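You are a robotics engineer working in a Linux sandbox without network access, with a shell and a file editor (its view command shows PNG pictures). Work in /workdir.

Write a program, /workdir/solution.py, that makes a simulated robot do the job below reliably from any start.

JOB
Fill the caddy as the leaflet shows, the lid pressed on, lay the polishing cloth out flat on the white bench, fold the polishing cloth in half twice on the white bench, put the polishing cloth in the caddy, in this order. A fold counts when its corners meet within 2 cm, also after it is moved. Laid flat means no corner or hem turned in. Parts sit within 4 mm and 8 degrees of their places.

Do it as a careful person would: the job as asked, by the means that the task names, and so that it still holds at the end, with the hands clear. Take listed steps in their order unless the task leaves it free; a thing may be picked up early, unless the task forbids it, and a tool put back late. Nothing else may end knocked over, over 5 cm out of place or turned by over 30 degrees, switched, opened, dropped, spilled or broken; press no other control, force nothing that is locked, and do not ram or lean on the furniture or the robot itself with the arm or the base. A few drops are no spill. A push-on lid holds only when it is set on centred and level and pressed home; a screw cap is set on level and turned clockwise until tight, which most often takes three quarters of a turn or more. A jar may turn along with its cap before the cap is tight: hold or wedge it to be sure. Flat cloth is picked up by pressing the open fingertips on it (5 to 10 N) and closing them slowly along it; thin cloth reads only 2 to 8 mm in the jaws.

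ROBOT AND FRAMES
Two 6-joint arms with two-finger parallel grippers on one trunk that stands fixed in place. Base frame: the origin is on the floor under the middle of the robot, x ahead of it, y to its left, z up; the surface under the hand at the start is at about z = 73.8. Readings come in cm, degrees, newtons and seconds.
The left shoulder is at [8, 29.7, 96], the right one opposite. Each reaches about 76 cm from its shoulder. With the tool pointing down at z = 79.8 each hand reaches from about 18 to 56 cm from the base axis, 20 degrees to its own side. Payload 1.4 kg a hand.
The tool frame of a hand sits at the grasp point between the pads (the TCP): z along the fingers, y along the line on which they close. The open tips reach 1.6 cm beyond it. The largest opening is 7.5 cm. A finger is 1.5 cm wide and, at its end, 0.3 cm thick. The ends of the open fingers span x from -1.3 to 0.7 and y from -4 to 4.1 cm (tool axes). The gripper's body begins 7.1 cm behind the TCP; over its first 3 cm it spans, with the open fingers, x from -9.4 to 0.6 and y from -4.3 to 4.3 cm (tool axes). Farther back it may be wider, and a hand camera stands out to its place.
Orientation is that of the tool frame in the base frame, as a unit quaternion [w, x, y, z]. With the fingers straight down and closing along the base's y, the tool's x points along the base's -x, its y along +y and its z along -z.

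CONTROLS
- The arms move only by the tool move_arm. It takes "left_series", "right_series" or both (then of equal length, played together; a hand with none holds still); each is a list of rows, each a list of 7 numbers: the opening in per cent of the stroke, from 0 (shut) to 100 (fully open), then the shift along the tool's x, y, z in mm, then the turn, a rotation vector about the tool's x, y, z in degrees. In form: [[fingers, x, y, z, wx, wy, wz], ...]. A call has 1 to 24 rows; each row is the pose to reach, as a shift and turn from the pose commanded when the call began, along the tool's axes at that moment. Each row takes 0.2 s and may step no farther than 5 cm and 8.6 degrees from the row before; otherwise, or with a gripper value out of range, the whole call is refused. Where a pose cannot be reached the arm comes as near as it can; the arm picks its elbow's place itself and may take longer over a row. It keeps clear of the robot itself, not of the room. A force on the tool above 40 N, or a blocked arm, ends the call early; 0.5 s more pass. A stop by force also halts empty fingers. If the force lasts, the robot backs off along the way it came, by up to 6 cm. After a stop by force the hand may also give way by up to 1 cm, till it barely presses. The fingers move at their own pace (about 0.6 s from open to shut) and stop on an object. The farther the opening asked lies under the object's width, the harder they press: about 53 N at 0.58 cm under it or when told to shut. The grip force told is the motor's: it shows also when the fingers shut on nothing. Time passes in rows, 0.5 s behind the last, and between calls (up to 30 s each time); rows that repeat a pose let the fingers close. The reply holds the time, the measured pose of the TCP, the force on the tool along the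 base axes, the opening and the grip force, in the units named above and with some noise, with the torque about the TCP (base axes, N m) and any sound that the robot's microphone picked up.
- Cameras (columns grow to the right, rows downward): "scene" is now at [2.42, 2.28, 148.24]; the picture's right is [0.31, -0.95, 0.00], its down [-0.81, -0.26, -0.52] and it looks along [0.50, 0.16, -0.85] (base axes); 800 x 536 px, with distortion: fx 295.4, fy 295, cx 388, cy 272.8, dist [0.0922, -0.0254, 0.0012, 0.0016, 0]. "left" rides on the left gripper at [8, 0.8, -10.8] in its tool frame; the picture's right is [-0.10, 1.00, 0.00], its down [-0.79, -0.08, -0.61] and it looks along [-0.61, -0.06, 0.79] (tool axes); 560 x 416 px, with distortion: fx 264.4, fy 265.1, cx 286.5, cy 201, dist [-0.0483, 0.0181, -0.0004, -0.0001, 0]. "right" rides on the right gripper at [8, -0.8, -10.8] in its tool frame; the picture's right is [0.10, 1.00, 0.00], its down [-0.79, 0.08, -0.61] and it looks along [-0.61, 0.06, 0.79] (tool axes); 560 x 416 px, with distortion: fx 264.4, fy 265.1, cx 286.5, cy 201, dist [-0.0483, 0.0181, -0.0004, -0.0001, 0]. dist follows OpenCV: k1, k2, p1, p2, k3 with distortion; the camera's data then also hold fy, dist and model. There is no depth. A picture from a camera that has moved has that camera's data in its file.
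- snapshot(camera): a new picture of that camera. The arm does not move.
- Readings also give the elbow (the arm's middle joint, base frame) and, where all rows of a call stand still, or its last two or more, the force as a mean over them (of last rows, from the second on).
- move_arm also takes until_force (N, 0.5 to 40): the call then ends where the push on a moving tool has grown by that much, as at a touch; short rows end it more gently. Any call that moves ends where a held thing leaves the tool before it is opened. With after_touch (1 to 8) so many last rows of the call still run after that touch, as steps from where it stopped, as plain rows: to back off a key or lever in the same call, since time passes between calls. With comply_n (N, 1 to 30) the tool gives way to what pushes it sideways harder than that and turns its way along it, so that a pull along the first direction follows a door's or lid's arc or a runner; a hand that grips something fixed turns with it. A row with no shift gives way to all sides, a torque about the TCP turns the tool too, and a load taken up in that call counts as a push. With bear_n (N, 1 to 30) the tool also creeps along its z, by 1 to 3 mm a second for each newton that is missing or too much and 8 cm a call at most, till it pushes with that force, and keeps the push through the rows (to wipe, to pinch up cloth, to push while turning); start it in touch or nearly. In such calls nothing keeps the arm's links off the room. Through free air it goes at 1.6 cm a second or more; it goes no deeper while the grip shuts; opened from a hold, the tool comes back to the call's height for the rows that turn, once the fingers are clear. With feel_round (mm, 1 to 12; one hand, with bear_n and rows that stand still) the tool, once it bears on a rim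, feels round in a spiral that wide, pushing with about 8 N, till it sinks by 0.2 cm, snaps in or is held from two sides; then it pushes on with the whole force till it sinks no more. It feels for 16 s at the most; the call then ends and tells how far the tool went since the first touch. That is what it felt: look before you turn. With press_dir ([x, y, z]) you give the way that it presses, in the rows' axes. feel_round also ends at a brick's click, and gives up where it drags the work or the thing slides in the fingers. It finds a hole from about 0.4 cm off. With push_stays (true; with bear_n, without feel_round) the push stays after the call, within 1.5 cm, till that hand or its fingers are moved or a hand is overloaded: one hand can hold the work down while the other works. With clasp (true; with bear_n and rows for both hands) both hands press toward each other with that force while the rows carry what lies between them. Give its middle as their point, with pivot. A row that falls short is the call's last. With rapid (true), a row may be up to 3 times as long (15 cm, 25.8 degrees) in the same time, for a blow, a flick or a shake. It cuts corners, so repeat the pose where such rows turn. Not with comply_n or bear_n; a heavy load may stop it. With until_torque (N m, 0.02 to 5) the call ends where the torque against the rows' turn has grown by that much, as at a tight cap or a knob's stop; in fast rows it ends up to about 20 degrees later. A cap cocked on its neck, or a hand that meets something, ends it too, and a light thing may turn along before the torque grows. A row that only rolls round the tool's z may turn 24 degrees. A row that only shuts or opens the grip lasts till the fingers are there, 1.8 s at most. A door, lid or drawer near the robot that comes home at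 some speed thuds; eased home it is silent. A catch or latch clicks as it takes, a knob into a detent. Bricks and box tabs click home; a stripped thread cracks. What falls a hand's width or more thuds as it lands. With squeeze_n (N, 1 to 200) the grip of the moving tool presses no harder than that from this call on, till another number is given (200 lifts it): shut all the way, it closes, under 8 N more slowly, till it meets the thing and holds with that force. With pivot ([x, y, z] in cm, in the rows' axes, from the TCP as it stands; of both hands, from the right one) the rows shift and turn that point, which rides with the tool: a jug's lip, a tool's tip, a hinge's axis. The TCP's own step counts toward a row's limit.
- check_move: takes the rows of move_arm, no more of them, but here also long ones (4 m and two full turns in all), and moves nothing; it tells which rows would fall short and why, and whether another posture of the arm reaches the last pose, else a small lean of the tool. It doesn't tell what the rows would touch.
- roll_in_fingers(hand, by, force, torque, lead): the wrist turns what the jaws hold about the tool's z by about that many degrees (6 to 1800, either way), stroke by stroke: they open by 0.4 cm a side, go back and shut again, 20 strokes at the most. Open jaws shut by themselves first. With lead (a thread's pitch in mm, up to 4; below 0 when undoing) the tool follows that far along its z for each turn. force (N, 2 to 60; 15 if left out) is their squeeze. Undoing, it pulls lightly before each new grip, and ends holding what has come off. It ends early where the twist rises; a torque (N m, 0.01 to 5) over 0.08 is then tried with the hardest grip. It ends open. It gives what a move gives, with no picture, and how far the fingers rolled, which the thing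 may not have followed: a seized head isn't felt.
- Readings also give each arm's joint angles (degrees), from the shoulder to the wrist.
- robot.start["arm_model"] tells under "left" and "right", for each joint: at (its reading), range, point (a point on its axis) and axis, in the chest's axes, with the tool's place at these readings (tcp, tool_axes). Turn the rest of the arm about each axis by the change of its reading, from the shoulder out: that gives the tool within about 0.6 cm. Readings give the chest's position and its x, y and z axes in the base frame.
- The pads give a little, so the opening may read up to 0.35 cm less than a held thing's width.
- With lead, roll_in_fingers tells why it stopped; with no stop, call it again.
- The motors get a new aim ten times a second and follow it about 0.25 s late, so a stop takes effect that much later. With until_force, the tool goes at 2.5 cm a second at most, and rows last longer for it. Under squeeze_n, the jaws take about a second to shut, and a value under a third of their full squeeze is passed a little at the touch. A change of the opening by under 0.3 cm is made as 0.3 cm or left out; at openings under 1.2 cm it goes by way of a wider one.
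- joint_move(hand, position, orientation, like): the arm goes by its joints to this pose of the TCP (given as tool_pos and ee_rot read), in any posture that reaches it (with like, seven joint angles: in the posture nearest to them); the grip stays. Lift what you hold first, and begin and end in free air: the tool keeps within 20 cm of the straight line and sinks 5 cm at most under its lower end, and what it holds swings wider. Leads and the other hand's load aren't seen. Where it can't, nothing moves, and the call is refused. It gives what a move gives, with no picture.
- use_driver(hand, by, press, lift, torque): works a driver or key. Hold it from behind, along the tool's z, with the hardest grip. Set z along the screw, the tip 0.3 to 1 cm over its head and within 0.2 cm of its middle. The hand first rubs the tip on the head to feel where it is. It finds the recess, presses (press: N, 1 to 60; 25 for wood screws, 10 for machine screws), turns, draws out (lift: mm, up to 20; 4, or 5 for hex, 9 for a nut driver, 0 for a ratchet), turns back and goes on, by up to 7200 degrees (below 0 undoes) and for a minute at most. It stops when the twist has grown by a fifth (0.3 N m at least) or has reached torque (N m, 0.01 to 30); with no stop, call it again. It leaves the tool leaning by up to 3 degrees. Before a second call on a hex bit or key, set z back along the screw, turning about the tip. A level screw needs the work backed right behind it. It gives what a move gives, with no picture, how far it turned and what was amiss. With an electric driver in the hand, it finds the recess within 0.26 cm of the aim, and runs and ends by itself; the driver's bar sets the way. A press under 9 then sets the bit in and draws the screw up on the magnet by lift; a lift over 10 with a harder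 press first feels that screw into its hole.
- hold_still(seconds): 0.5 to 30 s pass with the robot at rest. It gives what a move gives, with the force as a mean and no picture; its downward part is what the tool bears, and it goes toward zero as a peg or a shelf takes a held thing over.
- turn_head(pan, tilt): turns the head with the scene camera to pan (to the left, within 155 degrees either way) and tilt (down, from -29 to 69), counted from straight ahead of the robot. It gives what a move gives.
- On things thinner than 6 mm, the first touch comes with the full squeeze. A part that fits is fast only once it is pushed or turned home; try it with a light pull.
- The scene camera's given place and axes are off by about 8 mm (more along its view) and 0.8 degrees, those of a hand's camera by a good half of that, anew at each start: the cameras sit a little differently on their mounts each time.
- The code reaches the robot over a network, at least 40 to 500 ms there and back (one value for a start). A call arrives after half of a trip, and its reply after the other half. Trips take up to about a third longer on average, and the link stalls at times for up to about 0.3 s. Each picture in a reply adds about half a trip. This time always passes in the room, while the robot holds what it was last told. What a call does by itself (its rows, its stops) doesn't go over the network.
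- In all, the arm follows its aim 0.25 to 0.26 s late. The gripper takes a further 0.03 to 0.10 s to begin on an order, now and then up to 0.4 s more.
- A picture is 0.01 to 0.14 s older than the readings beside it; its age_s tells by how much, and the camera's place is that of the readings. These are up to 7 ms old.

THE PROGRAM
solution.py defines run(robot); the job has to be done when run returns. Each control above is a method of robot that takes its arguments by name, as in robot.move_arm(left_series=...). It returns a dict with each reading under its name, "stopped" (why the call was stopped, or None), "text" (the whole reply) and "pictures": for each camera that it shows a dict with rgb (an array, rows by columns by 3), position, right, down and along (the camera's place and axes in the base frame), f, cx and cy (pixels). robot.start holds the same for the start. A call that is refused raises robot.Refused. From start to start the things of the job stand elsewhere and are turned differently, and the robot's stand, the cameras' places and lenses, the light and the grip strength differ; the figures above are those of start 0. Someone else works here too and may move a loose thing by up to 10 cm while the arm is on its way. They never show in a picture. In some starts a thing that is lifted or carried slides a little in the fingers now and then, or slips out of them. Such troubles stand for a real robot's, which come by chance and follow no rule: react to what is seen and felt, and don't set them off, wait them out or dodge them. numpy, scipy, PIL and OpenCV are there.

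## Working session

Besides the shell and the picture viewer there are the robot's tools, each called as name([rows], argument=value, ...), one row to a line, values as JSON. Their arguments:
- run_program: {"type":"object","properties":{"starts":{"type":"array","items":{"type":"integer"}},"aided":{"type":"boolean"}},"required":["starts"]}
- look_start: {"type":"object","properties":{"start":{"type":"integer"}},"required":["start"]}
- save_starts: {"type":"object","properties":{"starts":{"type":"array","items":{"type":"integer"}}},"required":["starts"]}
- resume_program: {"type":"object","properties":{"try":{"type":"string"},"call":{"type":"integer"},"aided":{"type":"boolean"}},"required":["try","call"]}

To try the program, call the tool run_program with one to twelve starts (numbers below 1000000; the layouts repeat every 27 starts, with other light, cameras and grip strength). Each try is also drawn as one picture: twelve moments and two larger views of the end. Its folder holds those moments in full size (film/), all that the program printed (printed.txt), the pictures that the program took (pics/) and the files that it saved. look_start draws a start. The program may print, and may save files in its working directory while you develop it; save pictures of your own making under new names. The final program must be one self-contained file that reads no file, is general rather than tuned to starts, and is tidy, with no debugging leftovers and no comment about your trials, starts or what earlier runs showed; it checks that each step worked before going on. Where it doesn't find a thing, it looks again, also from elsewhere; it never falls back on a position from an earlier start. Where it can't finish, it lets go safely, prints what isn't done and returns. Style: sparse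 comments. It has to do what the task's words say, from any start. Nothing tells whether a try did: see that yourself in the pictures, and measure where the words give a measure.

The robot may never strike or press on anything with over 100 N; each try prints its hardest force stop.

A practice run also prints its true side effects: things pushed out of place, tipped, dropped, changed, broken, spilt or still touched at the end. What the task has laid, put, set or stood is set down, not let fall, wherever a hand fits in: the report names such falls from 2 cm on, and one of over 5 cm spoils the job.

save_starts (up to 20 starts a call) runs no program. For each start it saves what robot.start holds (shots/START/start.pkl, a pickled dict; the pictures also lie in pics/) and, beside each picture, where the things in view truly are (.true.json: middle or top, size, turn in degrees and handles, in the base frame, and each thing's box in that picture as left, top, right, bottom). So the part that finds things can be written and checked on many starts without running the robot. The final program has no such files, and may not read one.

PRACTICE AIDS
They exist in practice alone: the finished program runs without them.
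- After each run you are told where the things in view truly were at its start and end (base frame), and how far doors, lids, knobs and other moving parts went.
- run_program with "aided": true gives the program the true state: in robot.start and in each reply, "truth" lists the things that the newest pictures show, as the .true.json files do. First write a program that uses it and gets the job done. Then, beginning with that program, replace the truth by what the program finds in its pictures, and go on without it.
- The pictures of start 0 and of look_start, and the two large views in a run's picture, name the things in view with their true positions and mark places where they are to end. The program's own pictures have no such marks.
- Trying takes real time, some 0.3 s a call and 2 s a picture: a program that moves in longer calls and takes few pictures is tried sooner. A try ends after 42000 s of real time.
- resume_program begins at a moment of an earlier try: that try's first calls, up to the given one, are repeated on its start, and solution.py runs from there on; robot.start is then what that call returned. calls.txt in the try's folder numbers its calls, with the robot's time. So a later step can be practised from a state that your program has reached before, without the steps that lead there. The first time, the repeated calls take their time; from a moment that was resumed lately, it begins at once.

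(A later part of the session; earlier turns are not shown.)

```bash
cd /workdir/dev && cat ex.py && cat e31.py && cat job.py && cat opt.py && cat c7.py
```

```text
def tell(rig, hand, corner, tag, pic=1):
    v = rig.look(hand); pic and cv2.imwrite('m%03d.jpg' % _D.calls, v.rgb[20:300, 115:455, ::-1]); P = _corners(rig); A = np.array([corner.along, corner.inward, UP])
    T = rig.tool(hand); low = min((apply(T, [0.3, s * rig.gap(hand) / 2, 1.45]) for s in (1, -1)), key=lambda p: p @ corner.inward)
    say('T', tag, '%.2f' % rig.gap(hand), 'tip', _fmt(A @ (low - rig.grounded(corner.point))), 'l', rig.reach(hand, rig.stance[hand])[1], *[_fmt(A @ (p - rig.grounded(corner.point))) for p in P if norm(p - corner.point) < NEAR], _meet(P) if rig.sides else '')
NEAR = 12
def under(rig, hand, c, a, i, z, bank, gap, tilt=0):
    ah = heading(c.point - arm_root(hand)); az = ah + wrap(heading(c.along) - ah, 360 if abs(wrap(heading(c.along) - ah)) < 112 else 180); b = np.radians(bank)
    return stance_at(rig.grounded(c.at(a, i + gap / 2 * np.cos(b))) + UP * (z + (gap / 2 + .3) * np.sin(b)), az, tilt, bank * np.sign(left_of(toward(az)) @ c.inward))
def sweep(rig, hand, corner, course, width=None, tilt=0, gap=5.0):
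    def B(c, a, i, bank, z=0, gap=gap): return under(rig, hand, c, a, i, z, bank, gap, tilt)
    rig.make_way({hand: [B(corner, *x) for x in course]})
    rig.hover(hand, B(corner, 5, -2, 0), gap)
    c = rig.close_look(hand, corner.point).corner(corner, width) or corner; tell(rig, hand, c, 'before %s %d' % (course, tilt), 0)
    s = B(c, *course[0]); rig.touch(hand, s, 3); z = rig.tips(hand)[2] - s[2] - 0.1
    for x in course[1:]:
        rig.carry({hand: [B(c, *x, z)]}, 0.4)
    tell(rig, hand, c, 'in')
    a, i, bank = course[-1]
    for g, up in ((3, .3), (2, .6), (1, .9), (0, 1.0)):
        rig.follow({hand: [(rig.reach(hand, B(c, a, i + .3 * up, bank, z + up, g))[0], g)] * 2}, False, squeeze_n=8)
    rig.jaws(hand, 0); rig.stance[hand] = B(c, a, i + .3, bank, z + 1, 0)
    rig.carry({hand: [B(c, a, i + 1, bank, z + 3, 0)]}, 1); tell(rig, hand, c, 'lift')
    return c
def back(rig, hand, c):
    rig.carry({hand: [moved(rig.stance[hand], -UP * 2 - c.inward * .7)]}, 1); rig.let_go([hand], -c.inward); rig.sync(hand); tell(rig, hand, c, 'off', 0)

def run(robot):
    rig = restore(Folder, robot); S = rig.site; X, Y = S[:3, 0], S[:3, 1]
    for hand, hem, end, tilt, course in (
            ('right', -X, -Y, 12, [(9, -.6, 27), (3.3, 1.7, 30)]),
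            ('left', -X, Y, 24, [(9, -.6, 27), (3.3, 1.7, 30)]),
            ('right', -Y, -X, 0, [(3.3, -1, 27), (3.3, 1.7, 30)]),
            ('left', Y, -X, 12, [(6.3, -.6, 27), (3.3, 1.7, 30)]),
            ('right', -X, -Y, 35, [(9, -.6, 27), (3.3, 1.7, 30)]),
            ('left', -X, Y, 12, [(9, -.6, 20), (3.3, 1.7, 30)])):
        corner = max(rig.see_cloth().hem(hem), key=lambda c: c.point @ end)
        back(rig, hand, sweep(rig, hand, corner, course, None, tilt, 4.5))


# ---------------------------------------------------------------- the job

def run(robot):
    rig = Folder(robot)
    undone = list(PARTS) + ["cloth"]
    try:
        rig.find_room()
        for hand in HANDS:
            rig.calibrate(hand)
        for name in PARTS:
            rig.fit(name)
            dbg("stage", rig, name)
            undone.remove(name)
        rig.pack_cloth()
        undone.remove("cloth")
    except (Trouble, robot.Refused) as trouble:
        print(f"Stopped, as {trouble}. Not packed: {', '.join(undone)}.")
        with contextlib.suppress(Trouble, robot.Refused):
            for hand in HANDS:
                rig.unload(hand)
            rig.put_down()
    if "bench" in rig.world.slot:
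        rig.park()
    dbg("end", rig)

MAXN = 18; DOWN = 1; LIMIT = 3000
_flaw = Outline.flaw
Outline.flaw = lambda self, sides: _flaw(self, sides) / (2.5 if sides else 1)

def run(robot):
    rig = restore(Folder, robot); sides = rig.sides
    for _ in range(6):
        outline = rig.see_cloth()
        if sides and outline.flaw(sides) > 2.5: break
        try:
            if len(sides) == 2:
                if rig.stow(outline, sides): break
            else: rig.fold(outline, sides)
        except Slip as slip:
            dbg("slip", rig, slip); rig.put_down()
    rig.park(); dbg("end", rig)
MAXN = 7; DOWN = 1; LIMIT = 1500
```

```bash
cd /workdir/dev && sed -n 273,310p cloth.py && cat outline.py
```

```text
    def spread(self, outline, luck, turn_over):
        """Lifts the cloth by one or two tips and lays it down again, more open than before."""
        hold, ways = self.best_hold(outline, luck)
        by_hem = isinstance(hold.get("left"), Corner)
        squares = {hand: 0.6 if by_hem else tip.square for hand, tip in hold.items()}
        self.released = [(tip.point, 0.0) for tip in hold.values()]
        if by_hem:
            self.take_hem(ways, hold, SINGLE)
        for hand in [] if by_hem else sorted(hold, key=lambda hand: -squares[hand]):
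            self.take_tip(hand, ways[hand][0], hold[hand])
        self.carry({hand: way[1:3] for hand, way in ways.items()})
        if len(hold) == 2:
            self.stretch()
        hands = [hand for hand in hold if self.has_cloth(hand)]
        if not hands:
            raise Slip("the cloth has slipped")
        self.park([hand for hand in hold if hand not in hands])
        if len(hands) == 2 and by_hem:
            ends = self.lay(hands, [inward_turn(hold) + 180 * (not turn_over)], SINGLE)
        else:
            ends = self.lay(hands, range(0, 360, 180 if len(hands) == 2 else 30), TIP)
        self.released = [(ends[hand], squares[hand]) for hand in hands]

    def skim(self, hand, stance, outward):
        """Opens the jaws on the cloth: one finger pins it, while the other skims outward over it."""
        self.touch(hand, stance, 6)
        self.play({hand: [(self.pushing(hand, self.reach(hand, moved(self.stance[hand], outward * 0.6 * gap))[0], -UP * 6), gap)
                          for gap in np.linspace(self.grip[hand], STROKE, 12)[1:]]})
        self.stance[hand] = moved(stance, outward * 0.6 * STROKE)
        self.carry({hand: [moved(self.stance[hand], UP * 4), drawn_back(stance)]})

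    def smooth(self, corner):
        """Looks closely at a corner and strokes it open if need be. Gives whether it lies open."""
        start = stance_at(self.grounded(corner.point + corner.diagonal * 5), heading(corner.diagonal) + 90)
        cost, ways = min((self.choose({hand: [start]}, 28, flip=0.5) for hand in HANDS), key=lambda plan: plan[0])
        dbg("lay", self, cost, ways)
        if not ways:


# ---------------------------------------------------------------- the cloth's outline

CLOTH_SIDE = 29.7
LEVEL = np.array([1.0, 1.0, 0.0])


def left_of(v):
    return np.cross(UP, v)


class Vertex:
    """A tip of the outline; square tells how much it looks like a free corner of the cloth."""

    def __init__(self, index, point, inward, square):
        self.index, self.point, self.inward, self.square = index, point, inward, square


class Corner:
    """A square corner, with the ways along one of its hems and inward from that hem."""

    def __init__(self, point, along, inward):
        self.point, self.along, self.inward = point, along, inward
        self.diagonal = unit(along + inward)

    def at(self, along, inward, up=0.0):
        return self.point + self.along * along + self.inward * inward + UP * up

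    def turned(self):
        return Corner(self.point, self.inward, self.along)


def hems_of(quad):
    """Each side's two corners, anticlockwise."""
    return [(Corner(a, unit(b - a), left_of(unit(b - a))), Corner(b, unit(a - b), left_of(unit(b - a))))
            for a, b in zip(quad, np.roll(quad, -1, 0))]


class Outline:
    """The cloth's rim in one picture, laid onto a level plane; it runs anticlockwise."""

    CELL, STEP = 0.125, 0.25

    def __init__(self, view, plane, half, bare):
        self.plane, self.half = plane, np.array(half, float)
        grid = plane_grid(plane, half, self.CELL)
        px = view.project(grid)
        self.known = view.shows(px) & (apply(inv(view.T), grid)[..., 2] > 1) & (sample(np.float32(bare), px) > 0.5)
        r, g, b = cv2.split(view.smooth / view.white.astype(np.float32))
        rich = (np.minimum(r, g) - b) / (0.5 * (r + g) + 0.04)
        rough = cloth_mask(view, bare & view.clear)
        full = np.median(rich[rough]) if rough.any() else 1.0
        near = cv2.dilate(np.uint8(rough), np.ones((5, 5), np.uint8))
        self.mask = ndimage.binary_fill_holes((sample(rich * near, px) > 0.42 * full) & self.known)
        shade = np.log(sample(r + g, px) + 0.05)
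        self.relief = ndimage.gaussian_gradient_magnitude(shade, 1.5) / self.CELL
        self.area = self.mask.sum() * self.CELL ** 2
        self.inside = cv2.distanceTransform(np.uint8(np.pad(self.known, 1)), cv2.DIST_L2, 3)[1:-1, 1:-1] * self.CELL
        rims = cv2.findContours(np.uint8(self.mask), cv2.RETR_EXTERNAL, cv2.CHAIN_APPROX_NONE)[0]
        self.rims = [self.trace(rim) for rim in sorted(rims, key=cv2.contourArea, reverse=True) if len(rim) > 50]
        self.points, self.seen = self.rims[0] if self.rims else (np.zeros((0, 3)), np.zeros(0, bool))

    def trace(self, rim):
        cells = rim[::-1 if cv2.contourArea(rim, True) > 0 else 1, 0, ::-1].astype(float)
        cells = ndimage.gaussian_filter1d(cells, 1.2, axis=0, mode="wrap")
        run = np.r_[0, np.cumsum(norm(np.diff(cells, axis=0)))] * self.CELL
        cells = np.column_stack([np.interp(np.arange(0, run[-1], self.STEP), run, c) for c in cells.T])
        return self.place(cells), sample(self.inside, cells[:, ::-1]) > 0.4

    def place(self, cells):
        return apply(self.plane, np.c_[cells * self.CELL - self.half, np.zeros(len(cells))])

    def cells(self, points):
        return ((apply(inv(self.plane), points)[..., :2] + self.half) / self.CELL)[..., ::-1]

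    def share(self, points):
        """How many of these points show, and how many of those show cloth, as shares."""
        px = self.cells(points)
        known = sample(self.inside, px) > 0.2
        return known.mean(), (sample(np.float32(self.mask), px) * known).sum() / max(known.sum(), 1)

    def stretch(self, index, first, last):
        return self.points[(index + np.arange(round(first / self.STEP), round(last / self.STEP) + 1)) % len(self.points)]

    def vertices(self):
        P, found = self.points, []
        legs = [unit(np.roll(P, -k * 10, 0) - P) for k in (1, -1)]
        bend = np.degrees(np.arctan2(np.cross(legs[0], legs[1])[:, 2], (legs[0] * legs[1]).sum(1))) % 360
        for i in np.flatnonzero((bend == ndimage.minimum_filter1d(bend, 17, mode="wrap")) & (bend < 145) & self.seen):
            ahead, behind = self.stretch(i, 0.75, 6), self.stretch(i, -6, -0.75)[::-1]
            ways = [unit(leg[-1] - leg[0]) for leg in (ahead, behind)]
            crooked = max(np.abs((leg - leg[0]) @ left_of(way)).max() for leg, way in zip((ahead, behind), ways))
            angle = np.degrees(np.arccos(ways[0] @ ways[1]))
            flaws = ((angle - 90) / 16) ** 2 + ((bend[i] - 94) / 18) ** 2 + (crooked / 0.4) ** 2
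            found.append(Vertex(i, P[i], unit(legs[0][i] + legs[1][i]), 1 / (1 + flaws)))
        return found

    def bulge(self, a, b):
        """How far the rim strays from the straight line between two vertices."""
        count = len(self.points)
        between = self.points[(a.index + np.linspace(0, wrap(b.index - a.index, count), 40).astype(int)) % count]
        return np.abs((between - a.point) @ left_of(unit(b.point - a.point))).max()

    def quad(self):
        """The corners, anticlockwise, of the four straight sides that fit the rim best."""
        P, normals, offsets = self.points, [], []
        way = unit(np.roll(P, -8, 0) - np.roll(P, 8, 0))
        yaw = np.degrees(np.angle(np.exp(4j * np.arctan2(way[:, 1], way[:, 0])).sum())) / 4
        for along in map(toward, yaw + np.arange(0, 360, 90)):
            x, y = (P[way @ along >= min(0.8, np.sort(way @ along)[-3])] @ axis for axis in (along, left_of(along)))
            slope, offset = 0.0, np.median(y)
            for scale in (1.0, 0.5, 0.3):
                slope, offset = np.polyfit(x, y, 1, w=1 / np.hypot(scale, y - slope * x - offset))
            normals.append((left_of(along) - slope * along)[:2])
            offsets.append(offset)
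        return np.array([np.r_[np.linalg.pinv([normals[k - 1], normals[k]]) @ [offsets[k - 1], offsets[k]], P[0, 2]] for k in range(4)])

    def hems(self):
        return hems_of(self.quad())

    def hem(self, side):
        return min(self.hems(), key=lambda ends: ends[0].inward @ side)

    def lack(self, corner):
        """How far the cloth stays behind a square corner, along its diagonal."""
        return min(((P - corner.point) @ corner.diagonal).min() for P, _ in self.rims)

    def stray(self, a, b):
        """How far the rim strays from the side between two corners, apart from its ends."""
        run, off = np.array([a.along, a.inward]) @ (self.points - a.point).T
        return np.abs(off[(run > 5.5) & (run < norm(a.point - b.point) - 5.5) & (off < 7)]).max(initial=0)

    def ruffle(self, a, b):
        """How much a ridge or edge shows along the inside of a side, as where the hem is turned in."""
        band = np.array([[a.at(run, off) for off in np.arange(1.2, 6, 0.2)] for run in np.linspace(3, norm(a.point - b.point) - 3, 30)])
        return np.median(sample(self.relief, self.cells(band)).max(1))

    def flaw(self, sides):
        """Over 1 if this isn't the cloth halved once toward each of the sides, or spread out but for its corners."""
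        hems = self.hems()
        wrong = [norm(a.point - b.point) - CLOTH_SIDE / (1 + any(abs(a.along @ side) > 0.7 for side in sides)) for a, b in hems]
        lack, stray = max(self.lack(a) for a, _ in hems), max(self.stray(a, b) for a, b in hems)
        dbg("flaw", self, wrong, lack, stray)
        return max(np.abs(wrong).max() / 1.3, lack / (1.5 if sides else 3.6), stray / 1.3)

    def tip(self, point, inward, within=3.5):
        """The outermost seen point of the rim near this one, or None."""
        best = None
        for P, seen in self.rims:
            depth = (P - point) @ inward
            peak = depth == ndimage.minimum_filter1d(depth, 17, mode="wrap")
            for p in P[peak & ndimage.minimum_filter1d(seen, 3, mode="wrap") & (norm((P - point) * LEVEL) < within)]:
                best = p if best is None or norm(p - point) < norm(best - point) else best
        return best

    def corner(self, near, width=None):
        """Finds a square corner again by its hem and the edges that show at the hem's ends; or gives None."""
        if not self.rims:
            return None
        P = np.vstack([P[seen] for P, seen in self.rims])
        N = np.vstack([left_of(unit(np.roll(P, -3, 0) - np.roll(P, 3, 0)))[seen] for P, seen in self.rims])
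        for band in (6.0, 3.5, 2.0, 1.0, 0.6, 0.5):
            edges = [near, near.turned()] + ([Corner(near.at(width, 0), near.inward, -near.along)] if width else [])
            rows, misses = [np.diag([0.05, 0.05, 6.0])], [np.zeros(3)]
            for edge in edges:
                run, off = np.array([edge.along, edge.inward]) @ (P - edge.point).T
                on = (np.abs(off) < band) & (N @ edge.inward > 0.9) & (run > 1 - band)
                on &= run < (9 if not width else width if edge is near else 5)
                on &= on.sum() >= 5
                if edge is near and not on.any():
                    return None
                weight = 1 / np.hypot(1, run[on] / 4) / np.hypot(1, 3 * off[on] / band) / (1 if edge.point is near.point else 2)
                turn = left_of(P[on] - near.point) @ edge.inward
                rows.append(np.c_[np.tile(edge.inward[:2], (on.sum(), 1)), turn] * weight[:, None])
                misses.append(off[on] * weight)
            dx, dy, turn = np.linalg.lstsq(np.vstack(rows), np.concatenate(misses), rcond=None)[0]
            near = Corner(near.point + [dx, dy, 0], *np.array([near.along, near.inward]) @ rot_z(np.degrees(turn)).T)
        return near
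```

```bash
cd /workdir/dev && cat body.py rig.py
```

```text
# ---------------------------------------------------------------- the robot's body

STROKE = 7.5
FINGER_OUTLINE = np.array([[0.77, 1.96, -4.86], [0.7, 0.67, -1.58], [0.64, 0.13, 1.55], [0.0, 0, 1.37],
                           [-0.65, 0, 1.26], [-2.12, 0, -0.54], [-4.02, 0, -3.57]])
FINGER_BODY = np.array([[x, y, z] for z, far, thick in (
    (1.4, -0.65, 0.3), (0.6, -1.25, 0.4), (-0.3, -2.0, 0.5), (-1.3, -2.6, 0.7), (-2.4, -3.3, 1.05),
    (-3.6, -4.05, 1.5), (-5.2, -5.1, 2.15), (-7.1, -6.2, 2.3))
    for x in np.linspace(0.72, far, 3 if z > -2 else 5) for y in (0, thick)])
FINGER_SLIDE = np.vstack([rectangle([-4.3, 0.3, z], [5.1, 2.2]) for z in (-6.8, -9.5)])
PALM = np.array([[x, y, z] for x in np.linspace(-9.4, 0.7, 6) for y in np.linspace(-4.3, 4.3, 5)
                 for z in (-6.9, -10.2) if z > -8 or abs(y) > 4])
CAMERA_SIZE = 1.6
SHELF = Box([23.5, 81, 4])
SHELF_AT = np.array([3.5, 0, 85.6])
BALL = unit([[a, b, c] for a in (-1, 0, 1) for b in (-1, 0, 1) for c in (-1, 0, 1) if a or b or c])


def both_fingers(points, gap):
    return [(points + [0, gap / 2, 0]) * [1, s, 1] for s in (1, -1)]


def gripper_parts(gap):
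    return both_fingers(FINGER_BODY, gap) + both_fingers(FINGER_SLIDE, gap) + [PALM]


def tip_drop(R, gap=0.0):
    """How far the lowest point of the fingers lies below the TCP."""
    return -(np.vstack(both_fingers(FINGER_OUTLINE[2:], gap)) @ R[2, :3]).min()


def limbs(hand, q):
    """Upper arm, elbow, forearm, wrist, motor, camera stalk and camera as (end, end, radius)."""
    T, (shoulder, elbow, fore, wrist) = chain(hand, q)
    bend = elbow + rot_z(q[0]) @ rot_y(q[1] + q[2] - 90) @ [5, 0, 5.5]
    motor, foot, lens = apply(T, [[-4.4, 0, -11], [-2, 0, -12.5], [8.6, 0.8 * SIDE[hand], -11.6]])
    return [(shoulder, elbow, 4.2), (elbow, bend, 5.4), (bend, fore, 4.6), (fore, wrist, 4.8),
            (wrist, motor, 3.4), (foot, lens, 0.8), (lens, lens, CAMERA_SIZE)]


def limb_balls(hand, q):
    a, b, radius = (np.array(v) for v in zip(*limbs(hand, q)))
    t = np.linspace(0, 1, 5)[:, None]
    return (a[:, None] + t * (b - a)[:, None]).reshape(-1, 3), np.repeat(radius, len(t))


def arm_balls(hand, q):
    """Arm and hand as balls, with the gap that the robot keeps between the arms' links."""
    centres, radii = limb_balls(hand, q)
    radii[:20] += 1.0
    return np.c_[np.vstack([centres, apply(fk(hand, q), [[-4.4, 0, -8], [-1, 0, -2]])]), np.r_[radii, 5.5, 2.5]]


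def apart(a, b):
    return (spatial.distance.cdist(a[:, :3], b[:, :3]) - a[:, 3:] - b[:, 3]).min()


def row_share(hand, a, b):
    """The step between two sets of joint readings, as a share of the longest row."""
    step = untwist(inv(fk(hand, a)) @ fk(hand, b))
    return max(norm(step[:3]) / 5.0, norm(step[3:]) / 8.6)


class Trouble(Exception):
    """The job can't go on."""


class Slip(Trouble):
    """A step went wrong and may be tried again."""


class Blocked(Slip):
    """A step can't be done with things lying as they do."""


class Arms:
    """Drives the soft joints. Friction makes each trail its order by a slack, which is learnt on the way."""

    STIFFNESS = np.array([1.3, 1.25, 1.3, 0.37, 0.25, 0.25])

    def __init__(self, robot):
        self.robot = robot
        self.q, self.heard = {}, []
        self.read(robot.start)
        self.order = dict(self.q)
        self.synced = dict.fromkeys(HANDS, False)
        self.way = {hand: np.zeros(6) for hand in HANDS}
        self.lag = {hand: np.c_[np.zeros(6), [0.26, 0.88, 0.56, 0.5, 0.48, 0.38]] for hand in HANDS}
        self.doubt = {hand: np.tile(np.diag([0.1, 0.02]), (6, 1, 1)) for hand in HANDS}
        self.grip = {hand: self.gap(hand) if self.state[hand + "_finger_force"] < 5 else 0.0 for hand in HANDS}

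    def read(self, reply):
        if "left_tool_pos" in reply:
            self.state = reply
            for hand in HANDS:
                R = Rotation.from_quat(np.roll(reply[hand + "_ee_rot"], -1)).as_matrix()
                self.q[hand] = ik(hand, pose(R, reply[hand + "_tool_pos"]), False)
        if reply.get("heard"):
            self.heard.append(str(reply["heard"]))
        return reply

    def gap(self, hand):
        return self.state[hand + "_finger_gap"]

    def sync(self, hand):
        """Makes the commanded pose a known one; for a hand in free air."""
        if not self.synced[hand]:
            q = self.q[hand]
            T = fk(hand, q)
            try:
                reply = self.robot.joint_move(hand=hand, position=T[:3, 3].tolist(),
                                              orientation=np.roll(Rotation.from_matrix(T[:3, :3]).as_quat(), 1).tolist())
            except self.robot.Refused:
                return
            self.read(reply)
            self.order[hand], self.way[hand], self.synced[hand] = q, np.zeros(6), not reply["stopped"]
            self.lag[hand][:, 0] = 0

    def play(self, orders, **options):
        """Plays each hand's (joint orders, opening) rows together. Gives why they ended early, if so."""
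        rows = {hand: [(self.order[hand], self.grip[hand])] for hand in orders}
        for k in range(max(map(len, orders.values()))):
            goal = {hand: series[min(k, len(series) - 1)] for hand, series in orders.items()}
            for count in itertools.count(2):
                steps = {hand: np.linspace(rows[hand][-1][0], goal[hand][0], count) for hand in orders}
                if all(row_share(hand, a, b) < 0.93 for hand, qs in steps.items() for a, b in zip(qs, qs[1:])):
                    break
            for hand, qs in steps.items():
                rows[hand] += [(q, goal[hand][1]) for q in qs[1:]]
        scale = np.repeat([10, 1], 3)
        for first in range(1, max(map(len, rows.values())), 24):
            series = {}
            for hand in orders:
                back = inv(fk(hand, self.order[hand]))
                part = rows[hand][first:first + 24]
                series[hand + "_series"] = [
                    np.r_[np.clip(100 * grip / STROKE, 0, 100), untwist(back @ fk(hand, q)) * scale].tolist()
                    for q, grip in part]
                self.order[hand], self.grip[hand] = part[-1]
            reply = self.read(self.robot.move_arm(**series, **options))
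            why = reply["stopped"] or next((f"short: {v}" for k, v in reply.items() if "out of reach" in k), None)
            if why:
                self.synced = dict.fromkeys(HANDS, False)
                for hand in orders:
                    self.order[hand], self.way[hand] = self.q[hand], np.zeros(6)
                return why
        return None

    def follow(self, paths, free=True, **options):
        """Makes the joints themselves follow the rows; learns from where they end up if the hand is free."""
        orders, moved, start = {}, {}, dict(self.q)
        for hand, path in paths.items():
            at, (sag, slack) = self.q[hand], self.lag[hand].T
            orders[hand], moved[hand] = [], np.zeros(6, bool)
            for q, grip in path:
                going = np.abs(q - at) > 0.04
                self.way[hand] = np.where(going, np.sign(q - at), self.way[hand])
                at = np.where(going, q, at)
                moved[hand] |= going
                orders[hand].append((at + sag + self.way[hand] * slack * np.where(moved[hand], 1, 0.7), grip))
        why = self.play(orders, **options)
        for hand, path in paths.items() if free and not why else []:
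            miss, P = path[-1][0] - self.q[hand], self.doubt[hand]
            drift = 0.012 + min(0.003 * norm(self.q[hand] - start[hand]), 0.08) if self.synced[hand] else 1.0
            P += np.array([0.3, 1, 1, 1, 0.4, 0.4])[:, None, None] * np.diag([drift, 0.0003])
            H = np.c_[np.ones(6), self.way[hand]] * moved[hand][:, None]
            spread = (P @ H[..., None])[..., 0]
            gain = spread / ((spread * H).sum(1, keepdims=True) + 0.04 + 0.2 * (self.q[hand][2] < 40))
            self.lag[hand] = np.clip(self.lag[hand] + gain * np.clip(miss, -2.5, 2.5)[:, None], [-3, 0], [3, 1.5])
            self.synced[hand] &= np.abs(miss).max() < 4
            P -= gain[..., None] * spread[:, None]
        dbg("follow", self, paths, why)
        return why

    def pushing(self, hand, q, force):
        """The orders with which the tool, held at q, pushes with this force."""
        torque = np.degrees(jacobian(hand, q)[:3].T) @ force / 100
        sag, slack = self.lag[hand].T
        return q + sag + torque / self.STIFFNESS + slack * np.clip(torque / self.STIFFNESS, -1, 1) * 0.6


# ---------------------------------------------------------------- looking and moving

class Rig(Arms):
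    """The arms and cameras in the room; poses here are true ones, as far as the pictures tell."""

    def __init__(self, robot):
        super().__init__(robot)
        views = {hand: View(robot.snapshot(camera=hand)["pictures"][hand]) for hand in HANDS}
        self.world = World({hand: inv(fk(hand, self.q[hand])) @ views[hand].told for hand in HANDS})
        self.world.q = self.q
        self.white = {}
        self.heap = np.zeros((0, 3))
        self.fingers_seen = {}
        for hand, view in views.items():
            view.hand, view.q = hand, self.q[hand]
            self.fingers_seen[hand] = self.gap(hand) > 7 and self.world.observe_fingers(view, self.gap(hand)) > 0.7

    @property
    def bench(self):
        return self.world.place("bench")

    def tool(self, hand):
        return self.world.tool(hand, self.q[hand])

    def solve(self, hand, T, strict=True):
        q = ik(hand, T, strict)
        if q is None:
            return None
        q = q - self.world.joint_error(hand, q)
        if strict and ((q < JOINT_MIN) | (q > JOINT_MAX)).any():
            return None
        return np.clip(q, JOINT_MIN, JOINT_MAX)

    def look(self, hand=None):
        camera = hand or "scene"
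        view = View(self.robot.snapshot(camera=camera)["pictures"][camera])
        view.hand = hand
        if hand:
            view.q = self.q[hand]
            self.world.arm_moved(hand, view.q)
            if not self.fingers_seen[hand] and self.gap(hand) > 4 and not self.world.riders(hand):
                self.fingers_seen[hand] = self.world.observe_fingers(view, self.gap(hand)) > 0.7
        view.T = self.world.camera(view)
        back = inv(view.T)
        hidden = view.hull(apply(back, SHELF.corners + SHELF_AT), 3) & (hand is None)
        for other in HANDS:
            for points in gripper_parts(self.gap(other)):
                hidden |= view.hull(apply(back @ self.tool(other), points), 4)
            q = self.q[other] + self.world.joint_error(other, self.q[other])
            for a, b, radius in limbs(other, q) if other != hand else []:
                hidden |= view.hull(apply(back, np.vstack([a + BALL * (radius + 0.7), b + BALL * (radius + 0.7)])), 3)
        view.clear = ~hidden
        if "bench" in self.world.slot:
            self.balance(view)
        dbg("look", self, view)
        return view

    def balance(self, view):
        white, weight = bench_white(view, self.bench, ~self.cover(view, "bench"))
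        total, sum_ = self.white.get(view.hand, (1e-3, 1e-3 * np.percentile(view.smooth, 70, axis=(0, 1))))
        self.white[view.hand] = total, sum_ = total + weight, sum_ + weight * white
        view.white = sum_ / total

    def cover(self, view, name):
        """The pixels in which other things stand before this one."""
        def far(thing):
            return norm(self.world.place(thing)[:2, 3] - view.T[:2, 3])

        mask = np.zeros_like(view.clear)
        for other, on in self.world.on.items():
            if other in (name, "leaflet", self.world.on.get(name)) or self.world.on.get(name) in HANDS:
                continue
            if name in ("bench", "caddy") or on in HANDS or far(other) < far(name) - 1:
                mask |= view.hull(apply(inv(view.T) @ self.world.place(other), SHAPES[other].corners), 2)
        return mask

    def observe(self, view, name, need=0.5, commit=True):
        clear = view.clear
        edge_maps(view)
        view.clear = clear & ~self.cover(view, name)
        support = self.world.observe(view, name, need, commit)
        dbg("observe", self, view, name, support)
        view.clear = clear
        return support

    def in_sight(self, view, name):
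        px = view.project(apply(self.world.place(name), np.vstack([P for _, P, _ in SHAPES[name].skin()])))
        return (view.shows(px) * (sample(np.float32(self.cover(view, name)), px) < 0.5)).mean()

    def distance(self, points, skip=(), low=0.0):
        """From points to the walls and to whatever stands on the bench."""
        local = apply(inv(self.bench), points)
        room = np.minimum(BENCH_HALF[0] - local[..., 0], BENCH_HALF[1] - local[..., 1]) - 1.5
        beside = local[..., 1] + BENCH_HALF[1]
        room = np.minimum(room, np.maximum(beside + 1, local[..., 2] - 4))
        room = np.minimum(room, np.maximum(beside + 12, local[..., 2] - 19))
        for name in self.world.on:
            if name in skip or self.world.on[name] in HANDS:
                continue
            local = apply(inv(self.world.place(name)), points)
            if name == "leaflet":
                top = LEAFLET_FACE[2]
                before = local @ unit([-top[2], 0, top[0]])
                room = np.minimum(room, np.max([before, np.abs(local[..., 1]) - top[1], local[..., 2] - top[2]], 0) - 1)
            else:
                if name == "caddy":
                    in_tray = TRAY_HALF - np.abs(local - TRAY_MIDDLE)[..., :2].max(-1)
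                    local[..., 2] += low + np.clip(in_tray, 0, CADDY_TOP - CADDY_FLOOR)
                near = (local[..., 2] ** 2 < 400) & (norm(local[..., :2]) < SHAPES[name].radius + 8)
                room[near] = np.minimum(room[near], SHAPES[name].distance(local[near]))
        if len(self.heap) and "cloth" not in skip:
            room = np.minimum(room, spatial.cKDTree(self.heap).query(points, distance_upper_bound=11)[0] - 2.5)
        return np.minimum(room, 8)

    def rooms(self, hand, qs, gap, load=None, skip=()):
        """Free space round the arm and its load, for each set of joint readings: to things, the trunk and the other arm."""
        qs = [q + self.world.joint_error(hand, q) for q in qs]
        local = np.vstack(gripper_parts(gap))
        grounded = local[:, 2] > -2
        if load is not None:
            local, grounded = np.vstack([local, load]), np.r_[grounded, np.ones(len(load), bool)]
        balls = [limb_balls(hand, q) for q in qs]
        points = np.array([np.vstack([b, apply(fk(hand, q), local)]) for q, (b, _) in zip(qs, balls)])
        radii = np.r_[balls[0][1], np.zeros(len(local))]
        low = 1.3 * np.r_[0 * balls[0][1], grounded]
        things = (np.minimum(self.distance(points, skip, low), points[..., 2] - self.world.level + low) - radii).min(1)
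        outer, size = points[:, 15:], radii[15:] + np.where(radii[15:] == CAMERA_SIZE, 4.0, 1.5)
        own = np.minimum(SHELF.distance(outer - SHELF_AT), norm(outer - arm_root(hand) + UP * 2) - 6) - size
        own = np.minimum(own.min(1), (norm(points[..., :2] - [-2, 0]) - radii).min(1) - 6)
        other, between = OTHER[hand], np.full(len(qs), 8.0)
        if other not in skip:
            centres, sizes = limb_balls(other, self.q[other])
            jaws = apply(fk(other, self.q[other]), np.vstack(gripper_parts(self.gap(other)))[::3])
            balls = np.c_[np.vstack([centres, jaws]), np.r_[sizes, np.ones(len(jaws))]]
            between = [apart(np.c_[P, radii], balls) - 3.5 for P in points]
        return np.c_[things, own, between]

    def room(self, *arguments, **options):
        return self.rooms(*arguments, **options).min(1)

    def load(self, hand):
        for name in self.world.riders(hand):
            return apply(inv(self.tool(hand)) @ self.world.place(name), SHAPES[name].corners)
        return None

    def line(self, hand, goal, step=2.0, start=None, ease=True):
        """Joint readings along a straight way."""
        start = self.tool(hand) if start is None else start
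        d = untwist(inv(start) @ goal)
        length = max(norm(d[:3]) / step, norm(d[3:]) / (2.2 * step), 0.01)
        t = np.linspace(0, 1, int(np.ceil(length)) + 1)[1:]
        if ease:
            t = np.r_[t[:-1], 1 - 0.25 * t[0], 1]
        return [self.solve(hand, blend(start, goal, k), False) for k in t]

    def go(self, hand, qs, grip=None, **options):
        grip = self.grip[hand] if grip is None else grip
        return self.follow({hand: [(q, grip) for q in qs]}, **options)

    def glide(self, hand, goal, step=1.5, grip=None, **options):
        return self.go(hand, self.line(hand, goal, step), grip, **options)

    def jaws(self, hand, grip, rows=2, **options):
        return self.play({hand: [(self.order[hand], grip)] * rows}, **options)

    def detours(self, hand, ends):
        """Ways by the joints between two sets of readings, from the lowest to the most roundabout."""
        for out in (0, 9):
            for height, draw_in in ((0, 0), (8, 0), (12, 0), (16, 0), (20, 0), (25, 0), (25, 0.3), (34, 0.3)):
                sides = []
                for q in ends:
                    T = self.world.tool(hand, q)
                    up = shifted(T, UP * max(0, self.world.level + height - T[2, 3]) + [out * (T[0, 3] < 32), 0, 0])
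                    sides.append([q] + self.line(hand, up, 1.5, T, False))
                middle = through(sides[0][-1], sides[1][-1])
                middle += np.outer(np.sin(np.linspace(0, np.pi, len(middle))), [0, -110, 60, 0, 0, 0]) * draw_in
                yield np.vstack([sides[0], middle, sides[1][::-1]])
        dice = np.random.default_rng(0)
        for _ in range(80 * (not self.world.riders(hand))):
            yield through(ends[0], *(0.8 * a + 0.2 * b + dice.normal(0, 18, 6) for a, b in (ends, ends[::-1])), ends[1])

    def route(self, hand, goal, gap, load=None, skip=()):
        """The first way to the goal that has room to spare, else the one with most room."""
        ends = [self.q[hand], goal]
        tight = self.rooms(hand, ends, gap, load, skip)
        best = (-np.inf, None)
        for way in self.detours(hand, ends):
            way = np.clip(way, JOINT_MIN, JOINT_MAX)
            tips = np.array([fk(hand, q)[:3, 3] for q in way])
            allowed = np.min([tight[k] + 0.15 * norm(tips - tips[-k])[:, None] - 0.3 for k in (0, 1)], 0)
            spare = (self.rooms(hand, way, gap, load, skip) - np.minimum(allowed, 1.8)).min()
            if spare > best[0]:
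                best = (spare, way)
            if spare > 0:
                break
        dbg("route", self, hand, len(best[1]), best[0], tight.min(1))
        if best[0] < -1.6:
            raise Blocked(f"the {hand} arm has no free way")
        return thinned(hand, best[1], 0.82 if self.synced[hand] and best[0] > 0 else 0.4)

    def travel(self, hand, goal, grip=None, load=None, skip=()):
        """Takes a hand to a pose, or to joint readings, round whatever is in its way."""
        goal = goal if goal.ndim == 1 else self.solve(hand, goal, False)
        load = self.load(hand) if load is None else load
        for _ in range(4):
            why = self.go(hand, self.route(hand, goal, max(self.gap(hand), grip or 0), load, skip), grip)
            if not why and not self.synced[hand] and self.room(hand, [self.q[hand]], self.gap(hand), load)[0] > 1.5:
                self.sync(hand)
            if not why or not why.startswith("short"):
                return why
            # Held off by the robot's own body: lifting the wrist frees the camera.
            self.go(hand, [np.clip(self.q[hand] - [0, 0, 0, 24, 0, 0], JOINT_MIN - 2, JOINT_MAX)])
        return why

    def hides(self, hand, q, watch):
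        """The share of the watched points that the arm hides from the head."""
        eye = np.array([2.0, 0.0, 148.0])
        centres, radii = limb_balls(hand, q)
        centres = np.vstack([centres, apply(fk(hand, q), [[-3, 0, -6], [0, 0, -1]])]) - eye
        aside = norm(np.cross(unit(watch - eye)[:, None], centres)) - np.r_[radii, 7, 5]
        return (aside.min(1) < 2.5).mean()

    def park(self, hands=HANDS, watch=None, passing=()):
        """Draws arms back to where they hide least of the watched points, and let the other arm pass."""
        if watch is None:
            watch = plane_grid(self.bench @ pose(p=[-13, 0, 0]), (20, 45), 5).reshape(-1, 3)
        for hand in hands:
            qs = [np.array([heading(self.bench[:3, 0]) + SIDE[hand] * turn, *bend, 0, 0])
                  for turn in (-60, -25, -10, 5, 25, 50, 80) for bend in ((-48, 100, 80), (-45, 130, 50), (15, 85, 55))]
            qs = [q for q in qs if abs(q[0]) < JOINT_MAX[0]]
            room = self.room(hand, qs, STROKE, skip=[OTHER[hand]])
            cost = [20 * self.hides(hand, q, watch) + max(0, 5 - free) + 0.004 * np.abs(q - self.q[hand]).max()
                    + 0.5 * (q[1] > 0) for q, free in zip(qs, room)]
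            for other in passing:
                cost += np.maximum([7 - apart(arm_balls(hand, q), arm_balls(OTHER[hand], other)) for q in qs], 0)
            for k in np.argsort(cost)[:3]:
                with contextlib.suppress(Blocked):
                    if np.abs(qs[k] - self.q[hand]).max() < 5 or not self.travel(hand, qs[k]):
                        break


def through(*stops):
    return np.vstack([np.linspace(a, b, int(np.abs(b - a).max() / 2) + 2) for a, b in zip(stops, stops[1:])])


def thinned(hand, way, pace=0.82):
    """As few of the joint readings as make rows of a good length, with a soft end."""
    kept = [way[0]]
    for q, following in zip(way[1:], way[2:]):
        if row_share(hand, kept[-1], following) > pace:
            kept.append(q)
    return kept[1:] + [0.25 * kept[-1] + 0.75 * way[-1], way[-1]]
```

```bash
cd /workdir/dev && cat t6.py t31.py t33.py e32.py && cat ll
```

```text
from lib import *
def fake(s):
    d=pickle.load(open(f'/workdir/shots/{s}/start.pkl','rb'));th=things(s)
    class R: start=d
    r=Packer.__new__(Packer);Arms.__init__(r,R);r.world=w=World({});w.q=r.q;tb=th['white bench_top']
    w.reset('bench',[*tb['top'][:2],tb['yaw']+90,tb['top'][2]],[.1]*4)
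    for n,N in NAMES.items():
        if N in th: w.put(n,pose(rot_z(th[N]['yaw']*(n in('caddy','cork','stand'))),[*th[N]['centre'][:2],w.level]))
    if 'stand' not in w.on: w.put('stand',r.bench@pose(p=[-7,-13,0]))
    w.put('leaflet',r.bench@pose(p=[10,-7,0]))
    c=np.array(th['polishing cloth']['centre']) if 'polishing cloth' in th else None
    r.heap=np.zeros((0,3)) if c is None else c+np.random.default_rng(0).uniform(-1,1,(40,3))*[7,4,0]
    return r
if __name__=='__main__':
  def dbg(k,*a):
    global out
    if k=='plan':
        b=a[2];out+=' | %s %.1f'%(a[1],b[0])+(' %s t%d%s'%(b[1][0],b[2].tilt,' RELAY' if b[4] is not None else '') if len(b)>2 else ' (%d,%d)'%a[3:5])
  import lib;lib.dbg=dbg
  for s in map(int,sys.argv[1:]):
    r=fake(s);out='';t=time.time()
    if 'caddy' not in r.world.on: print(s,'no caddy');continue
    for n in PARTS:
        if n in r.world.on:
            try: r.plan(n)
            except Trouble as e: pass
        r.world.put(n,r.seat(n),on='caddy')
    print(s,out,'%.0fs'%(time.time()-t))
from t6 import *
import lib
exec(open('cdbg.py').read())
class Sq(Outline):
    def __init__(s,T,half): s.q=apply(T,np.array([[-1,-1,0],[1,-1,0],[1,1,0],[-1,1,0]])*[*half,0])
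    def quad(s): return s.q
def lay(s):
    for k in range(6):
        if os.path.exists(f'/workdir/shots/{s+27*k}/start.pkl'):
            r=fake(s+27*k)
            if 'caddy' in r.world.on: break
    r.__class__=Folder;r.heap=r.heap[:0]
    for n in PARTS: r.world.put(n,r.seat(n),on='caddy')
    r.site=r.find_site();return r
def W(r,w): return ' '.join('%s n%d %s>%s t%d b%d l%d'%(h[0],len(x),x[0,:2].astype(int),x[-1,:2].astype(int),x[0,4],abs(x[-1,5]),r.reach(h,x[-1])[1]) for h,x in w.items())
for s in map(int,sys.argv[1:]):
    r=lay(s);t=time.time();S=r.site;out='%d'%s
    o=Sq(S@pose(p=[-1,0,0]),[7.425,14.85]);p=r.plan_second(o.hems(),-S[:3,0]);out+=' F2 %.1f'%p[0]
    if len(p)>1:
        out+=' '+W(r,p[1])+' %.0fs'%(time.time()-t);m=list(p[3].values())[0]
        o=Sq(pose(rot_z(heading(m.inward)),m.at(7.4,7.4)),[7.425]*2)
        c,w=r.stow_ways(o.hem(m.inward)[0])
        if c>8:
            b=r.plan_shove(o,-m.inward);out+=' | shove %.1f'%b[0]
            if len(b)>1:
                out+=' %s %d'%(b[1][0],b[3]);u=rot_z(b[3])@m.inward;o=Sq(pose(rot_z(heading(u)),b[2][-1,:3]),[7.425]*2);c,w=r.stow_ways(o.hem(u)[0])
        out+=' | stow %.1f '%c+(W(r,w) if w else '')
    print(out,'%.0fs'%(time.time()-t),flush=True)
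exec(open('t31.py').read().split('for s in map')[0]);exec(open('ex.py').read())
for s in map(int,sys.argv[1:]):
    r=lay(s);S=r.site;out='%2d %s %3d'%(s,S[:2,3].astype(int),heading(S[:3,0]))
    for sh in (0,3,6,9):
      o=Sq(S@pose(p=[sh,0,0]),[14.85,14.85]);out+=' |'
      for hand in HANDS:
        c=max(o.hem(-S[:3,0]),key=lambda c:c.point@S[:3,1]*SIDE[hand]);res=''
        for a,i,b in ((13,-1,25),(3.3,1.3,30),(3.3,1.6,40),(3.3,1.6,50)):
            st=under(r,hand,c,a,i,0,b,4.5)
            az=heading(c.along);ah=heading(c.point-arm_root(hand));st[3]=ah+wrap(az-ah);st[5]=b*np.sign(left_of(toward(az))@c.inward)
            q,l=r.reach(hand,st);ro=r.rooms(hand,[q],4.5,skip=[OTHER[hand],'cloth'])[0]
            res+='R' if abs(q[5])>114 or abs(st[3]-ah)>118 else 'L' if l>3 else 'o' if ro[1]<0.2 else 't' if ro[0]<.2 else '.'
        out+=' '+res
    print(out)

def run(robot):
    rig = restore(Folder, robot); S = rig.site
    for hand, hem, end, course in (
            ('left', S[:3, 1], -S[:3, 0], [(16.5, -.6, 25), (12, .6, 25), (8, 1.2, 32), (4.5, 1.8, 45)]),
            ('right', -S[:3, 1], -S[:3, 0], [(16.5, -.6, 20), (12, .6, 20), (8, 1.4, 30), (4.5, 2.2, 45)]),
            ('left', S[:3, 1], -S[:3, 0], [(15, -1, 15), (11, .6, 15), (7.5, 1.3, 30), (4, 2.0, 50)])):
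        corner = max(rig.see_cloth().hem(hem), key=lambda c: c.point @ end)
        back(rig, hand, sweep(rig, hand, corner, course, FOLDED))
#!/bin/bash
d=$(ls -d /workdir/runs/* | tail -1); grep -v 'follow\|route\| obs \|s touch\|STAGE' $d/log.txt | cut -c1-${1:-190}
rm -f /workdir/v/a.png; n=$(basename $d); python sh.py ${2:-6} ${3:-0.9} ${n%%_*}:${n##*start}:m 2>/dev/null
```

```bash
cd /workdir/runs && for d in 098* 099* 100*; do echo == $d; grep ' T ' $d/log.txt | grep -v ' T off' | cut -c1-150; done
```

```text
== 098_start62
6 451s T before 5.00 tip [5.0 -2.1 5.6] l 0 [-0.1 0.1 0.3] 
11 459s T at(11, 0.4, 12) 5.00 tip [12.2 0.1 0.4] l 0 [-0.1 0.1 0.3] 
13 462s T at(7, 1.0, 25) 5.00 tip [7.7 1.2 0.5] l 0 [0.0 0.1 0.3] 
15 464s T at(3.5, 1.6, 42) 5.00 tip [4.3 1.7 0.6] l 0 [0.0 0.2 0.1] 
22 472s T lift 0.20 tip [3.5 2.5 3.0] l 0 [0.1 0.8 3.0] 
32 490s T before 5.00 tip [4.3 -1.6 5.5] l 0 [-0.4 0.5 0.1] 
38 500s T at(11, 0.5, 25) 5.00 tip [11.8 0.2 0.1] l 0 [-0.4 0.5 0.1] 
40 502s T at(7, 1.2, 32) 5.00 tip [8.2 0.9 0.1] l 0 [-0.4 0.6 0.1] 
42 505s T at(3.5, 1.7, 45) 4.98 tip [4.8 1.4 0.2] l 0 [-0.7 0.8 0.4] 
49 513s T lift 0.20 tip [3.4 2.6 2.9] l 0 [-0.7 1.4 3.5] 
60 532s T before 5.00 tip [5.9 -1.6 6.1] l 18 [1.4 0.3 0.1] 
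66 541s T at(11, 0.5, 18) 5.00 tip [12.2 -0.0 0.8] l 2 [1.4 0.3 0.1] 
68 544s T at(7, 1.0, 27) 5.00 tip [6.6 1.2 1.0] l 9 [-1.2 2.2 0.1] 
70 547s T at(3.5, 1.4, 35) 5.00 tip [2.6 1.8 1.3] l 17 [-1.9 2.7 0.1] 
77 555s T lift 0.00 tip [3.3 2.2 3.5] l 16 [-1.7 2.4 0.2] 
== 099_start62
7 535s T before 4.96 tip [4.4 -2.2 5.6] l 0 [-0.3 0.0 0.2] [-0.1 1.5 0.5] MEET [1.5 1.3] all 30.1 xy 30.1
13 544s T at(12, 0.6, 25) 4.96 tip [13.2 0.4 0.1] l 0 [-0.3 0.0 0.2] [-0.1 1.5 0.5] MEET [1.5 1.3] all 30.1 xy 30.1
15 547s T at(8, 1.2, 32) 4.96 tip [9.3 1.1 0.1] l 0 [-0.3 0.0 0.2] [-0.1 1.6 0.5] MEET [1.6 1.3] all 30.1 xy 30.1
17 550s T at(4.5, 1.8, 45) 4.96 tip [5.2 1.8 0.1] l 0 [-0.6 0.3 0.2] [-0.2 1.7 0.6] MEET [1.6 1.3] all 29.9 xy 29.9
24 557s T lift 0.34 tip [4.5 2.9 2.7] l 0 [0.8 -0.2 1.4] [0.6 1.1 1.0] MEET [1.4 1.3] all 30.3 xy 30.2
33 572s T before 5.00 tip [5.3 -2.1 6.1] l 0 [0.3 0.1 0.5] [-0.1 1.3 0.1] MEET [1.6 1.3] all 30.2 xy 30.2
39 581s T at(12, 0.6, 20) 5.00 tip [13.2 0.3 0.5] l 0 [0.3 0.1 0.5] [-0.1 1.3 0.1] MEET [1.6 1.3] all 30.2 xy 30.2
41 584s T at(8, 1.4, 30) 5.00 tip [8.9 1.3 0.5] l 0 [0.4 0.1 0.5] [-0.1 1.3 0.1] MEET [1.6 1.4] all 30.2 xy 30.2
43 586s T at(4.5, 2.2, 45) 5.00 tip [5.4 2.1 0.6] l 0 [0.2 0.3 0.7] [-0.0 1.4 0.1] MEET [1.6 1.3] all 30.0 xy 30.0
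50 594s T lift 0.28 tip [4.3 3.1 3.1] l 0 [0.3 1.0 3.9] [0.5 1.4 1.6] MEET [1.5 2.3] all 29.5 xy 29.3
60 613s T before 5.04 tip [4.6 -1.5 5.7] l 0 [-0.4 0.3 0.5] [-0.9 1.7 0.4] MEET [1.5 1.5] all 30.2 xy 30.2
66 622s T at(11, 0.6, 15) 5.04 tip [11.4 0.5 0.1] l 0 [-0.4 0.3 0.5] [-0.9 1.7 0.4] MEET [1.5 1.4] all 30.2 xy 30.2
68 625s T at(7.5, 1.3, 30) 5.04 tip [7.9 1.3 0.1] l 0 [-0.8 0.4 0.6] [-1.2 1.8 0.4] MEET [1.5 1.4] all 30.1 xy 30.1
70 627s T at(4, 2.0, 50) 5.04 tip [4.1 2.0 0.2] l 0 [-1.0 0.5 0.3] [-1.2 1.9 0.4] MEET [1.4 1.4] all 30.0 xy 30.0
77 634s T lift 0.32 tip [4.1 3.0 2.9] l 0 [0.1 0.1 1.7] [-0.1 1.3 0.7] MEET [1.6 1.4] all 30.3 xy 30.3
== 100_start62
6 451s T before [(9, -0.6, 27), (3.3, 1.7, 30)] 12 4.52 tip [3.3 -2.1 5.3] l 0 [0.0 0.2 0.3] 
12 461s T in 4.52 tip [4.4 1.5 0.6] l 0 [-0.1 0.5 0.7] 
19 468s T lift 0.18 tip [3.6 2.6 3.4] l 0 [0.5 1.8 4.7] 
29 487s T before [(9, -0.6, 27), (3.3, 1.7, 30)] 24 4.54 tip [2.8 -2.3 5.7] l 0 [0.1 -0.8 0.1] 
35 497s T in 4.54 tip [3.4 2.1 0.4] l 0 [-1.6 1.9 0.4] 
42 504s T lift 0.00 tip [3.4 3.2 3.6] l 0 [-1.4 0.4 0.1] 
51 520s T before [(3.3, -1, 27), (3.3, 1.7, 30)] 0 4.48 tip [5.2 -1.9 5.9] l 0 [0.0 0.0 0.2] 
56 527s T in 4.48 tip [3.2 1.5 0.5] l 0 [0.6 0.4 0.2] 
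63 534s T lift 0.24 tip [3.1 2.6 3.0] l 0 [0.4 1.9 2.1] 
73 552s T before [(6.3, -0.6, 27), (3.3, 1.7, 30)] 12 4.50 tip [3.4 -1.6 5.5] l 0 [-0.6 0.6 0.1] 
79 561s T in 4.50 tip [3.9 1.3 0.2] l 0 [-0.4 0.9 0.4] 
86 568s T lift 0.20 tip [3.4 2.5 3.0] l 0 [-0.4 2.3 4.0] 
95 584s T before [(9, -0.6, 27), (3.3, 1.7, 30)] 35 4.44 tip [1.1 -0.8 6.1] l 0 [-0.8 0.6 0.3] 
101 594s T in 4.44 tip [3.8 1.9 0.8] l 0 [-1.7 1.3 0.1] 
108 601s T lift 0.20 tip [3.5 2.8 3.6] l 0 [-1.1 0.9 2.5] 
118 620s T before [(9, -0.6, 20), (3.3, 1.7, 30)] 12 4.52 tip [3.5 -2.3 5.5] l 0 [0.1 -0.4 0.1] 
124 630s T in 4.52 tip [5.3 1.0 0.3] l 0 [-0.3 0.0 0.1] 
131 638s T lift 0.18 tip [3.3 2.9 3.4] l 0 [0.4 1.7 4.8] 
```

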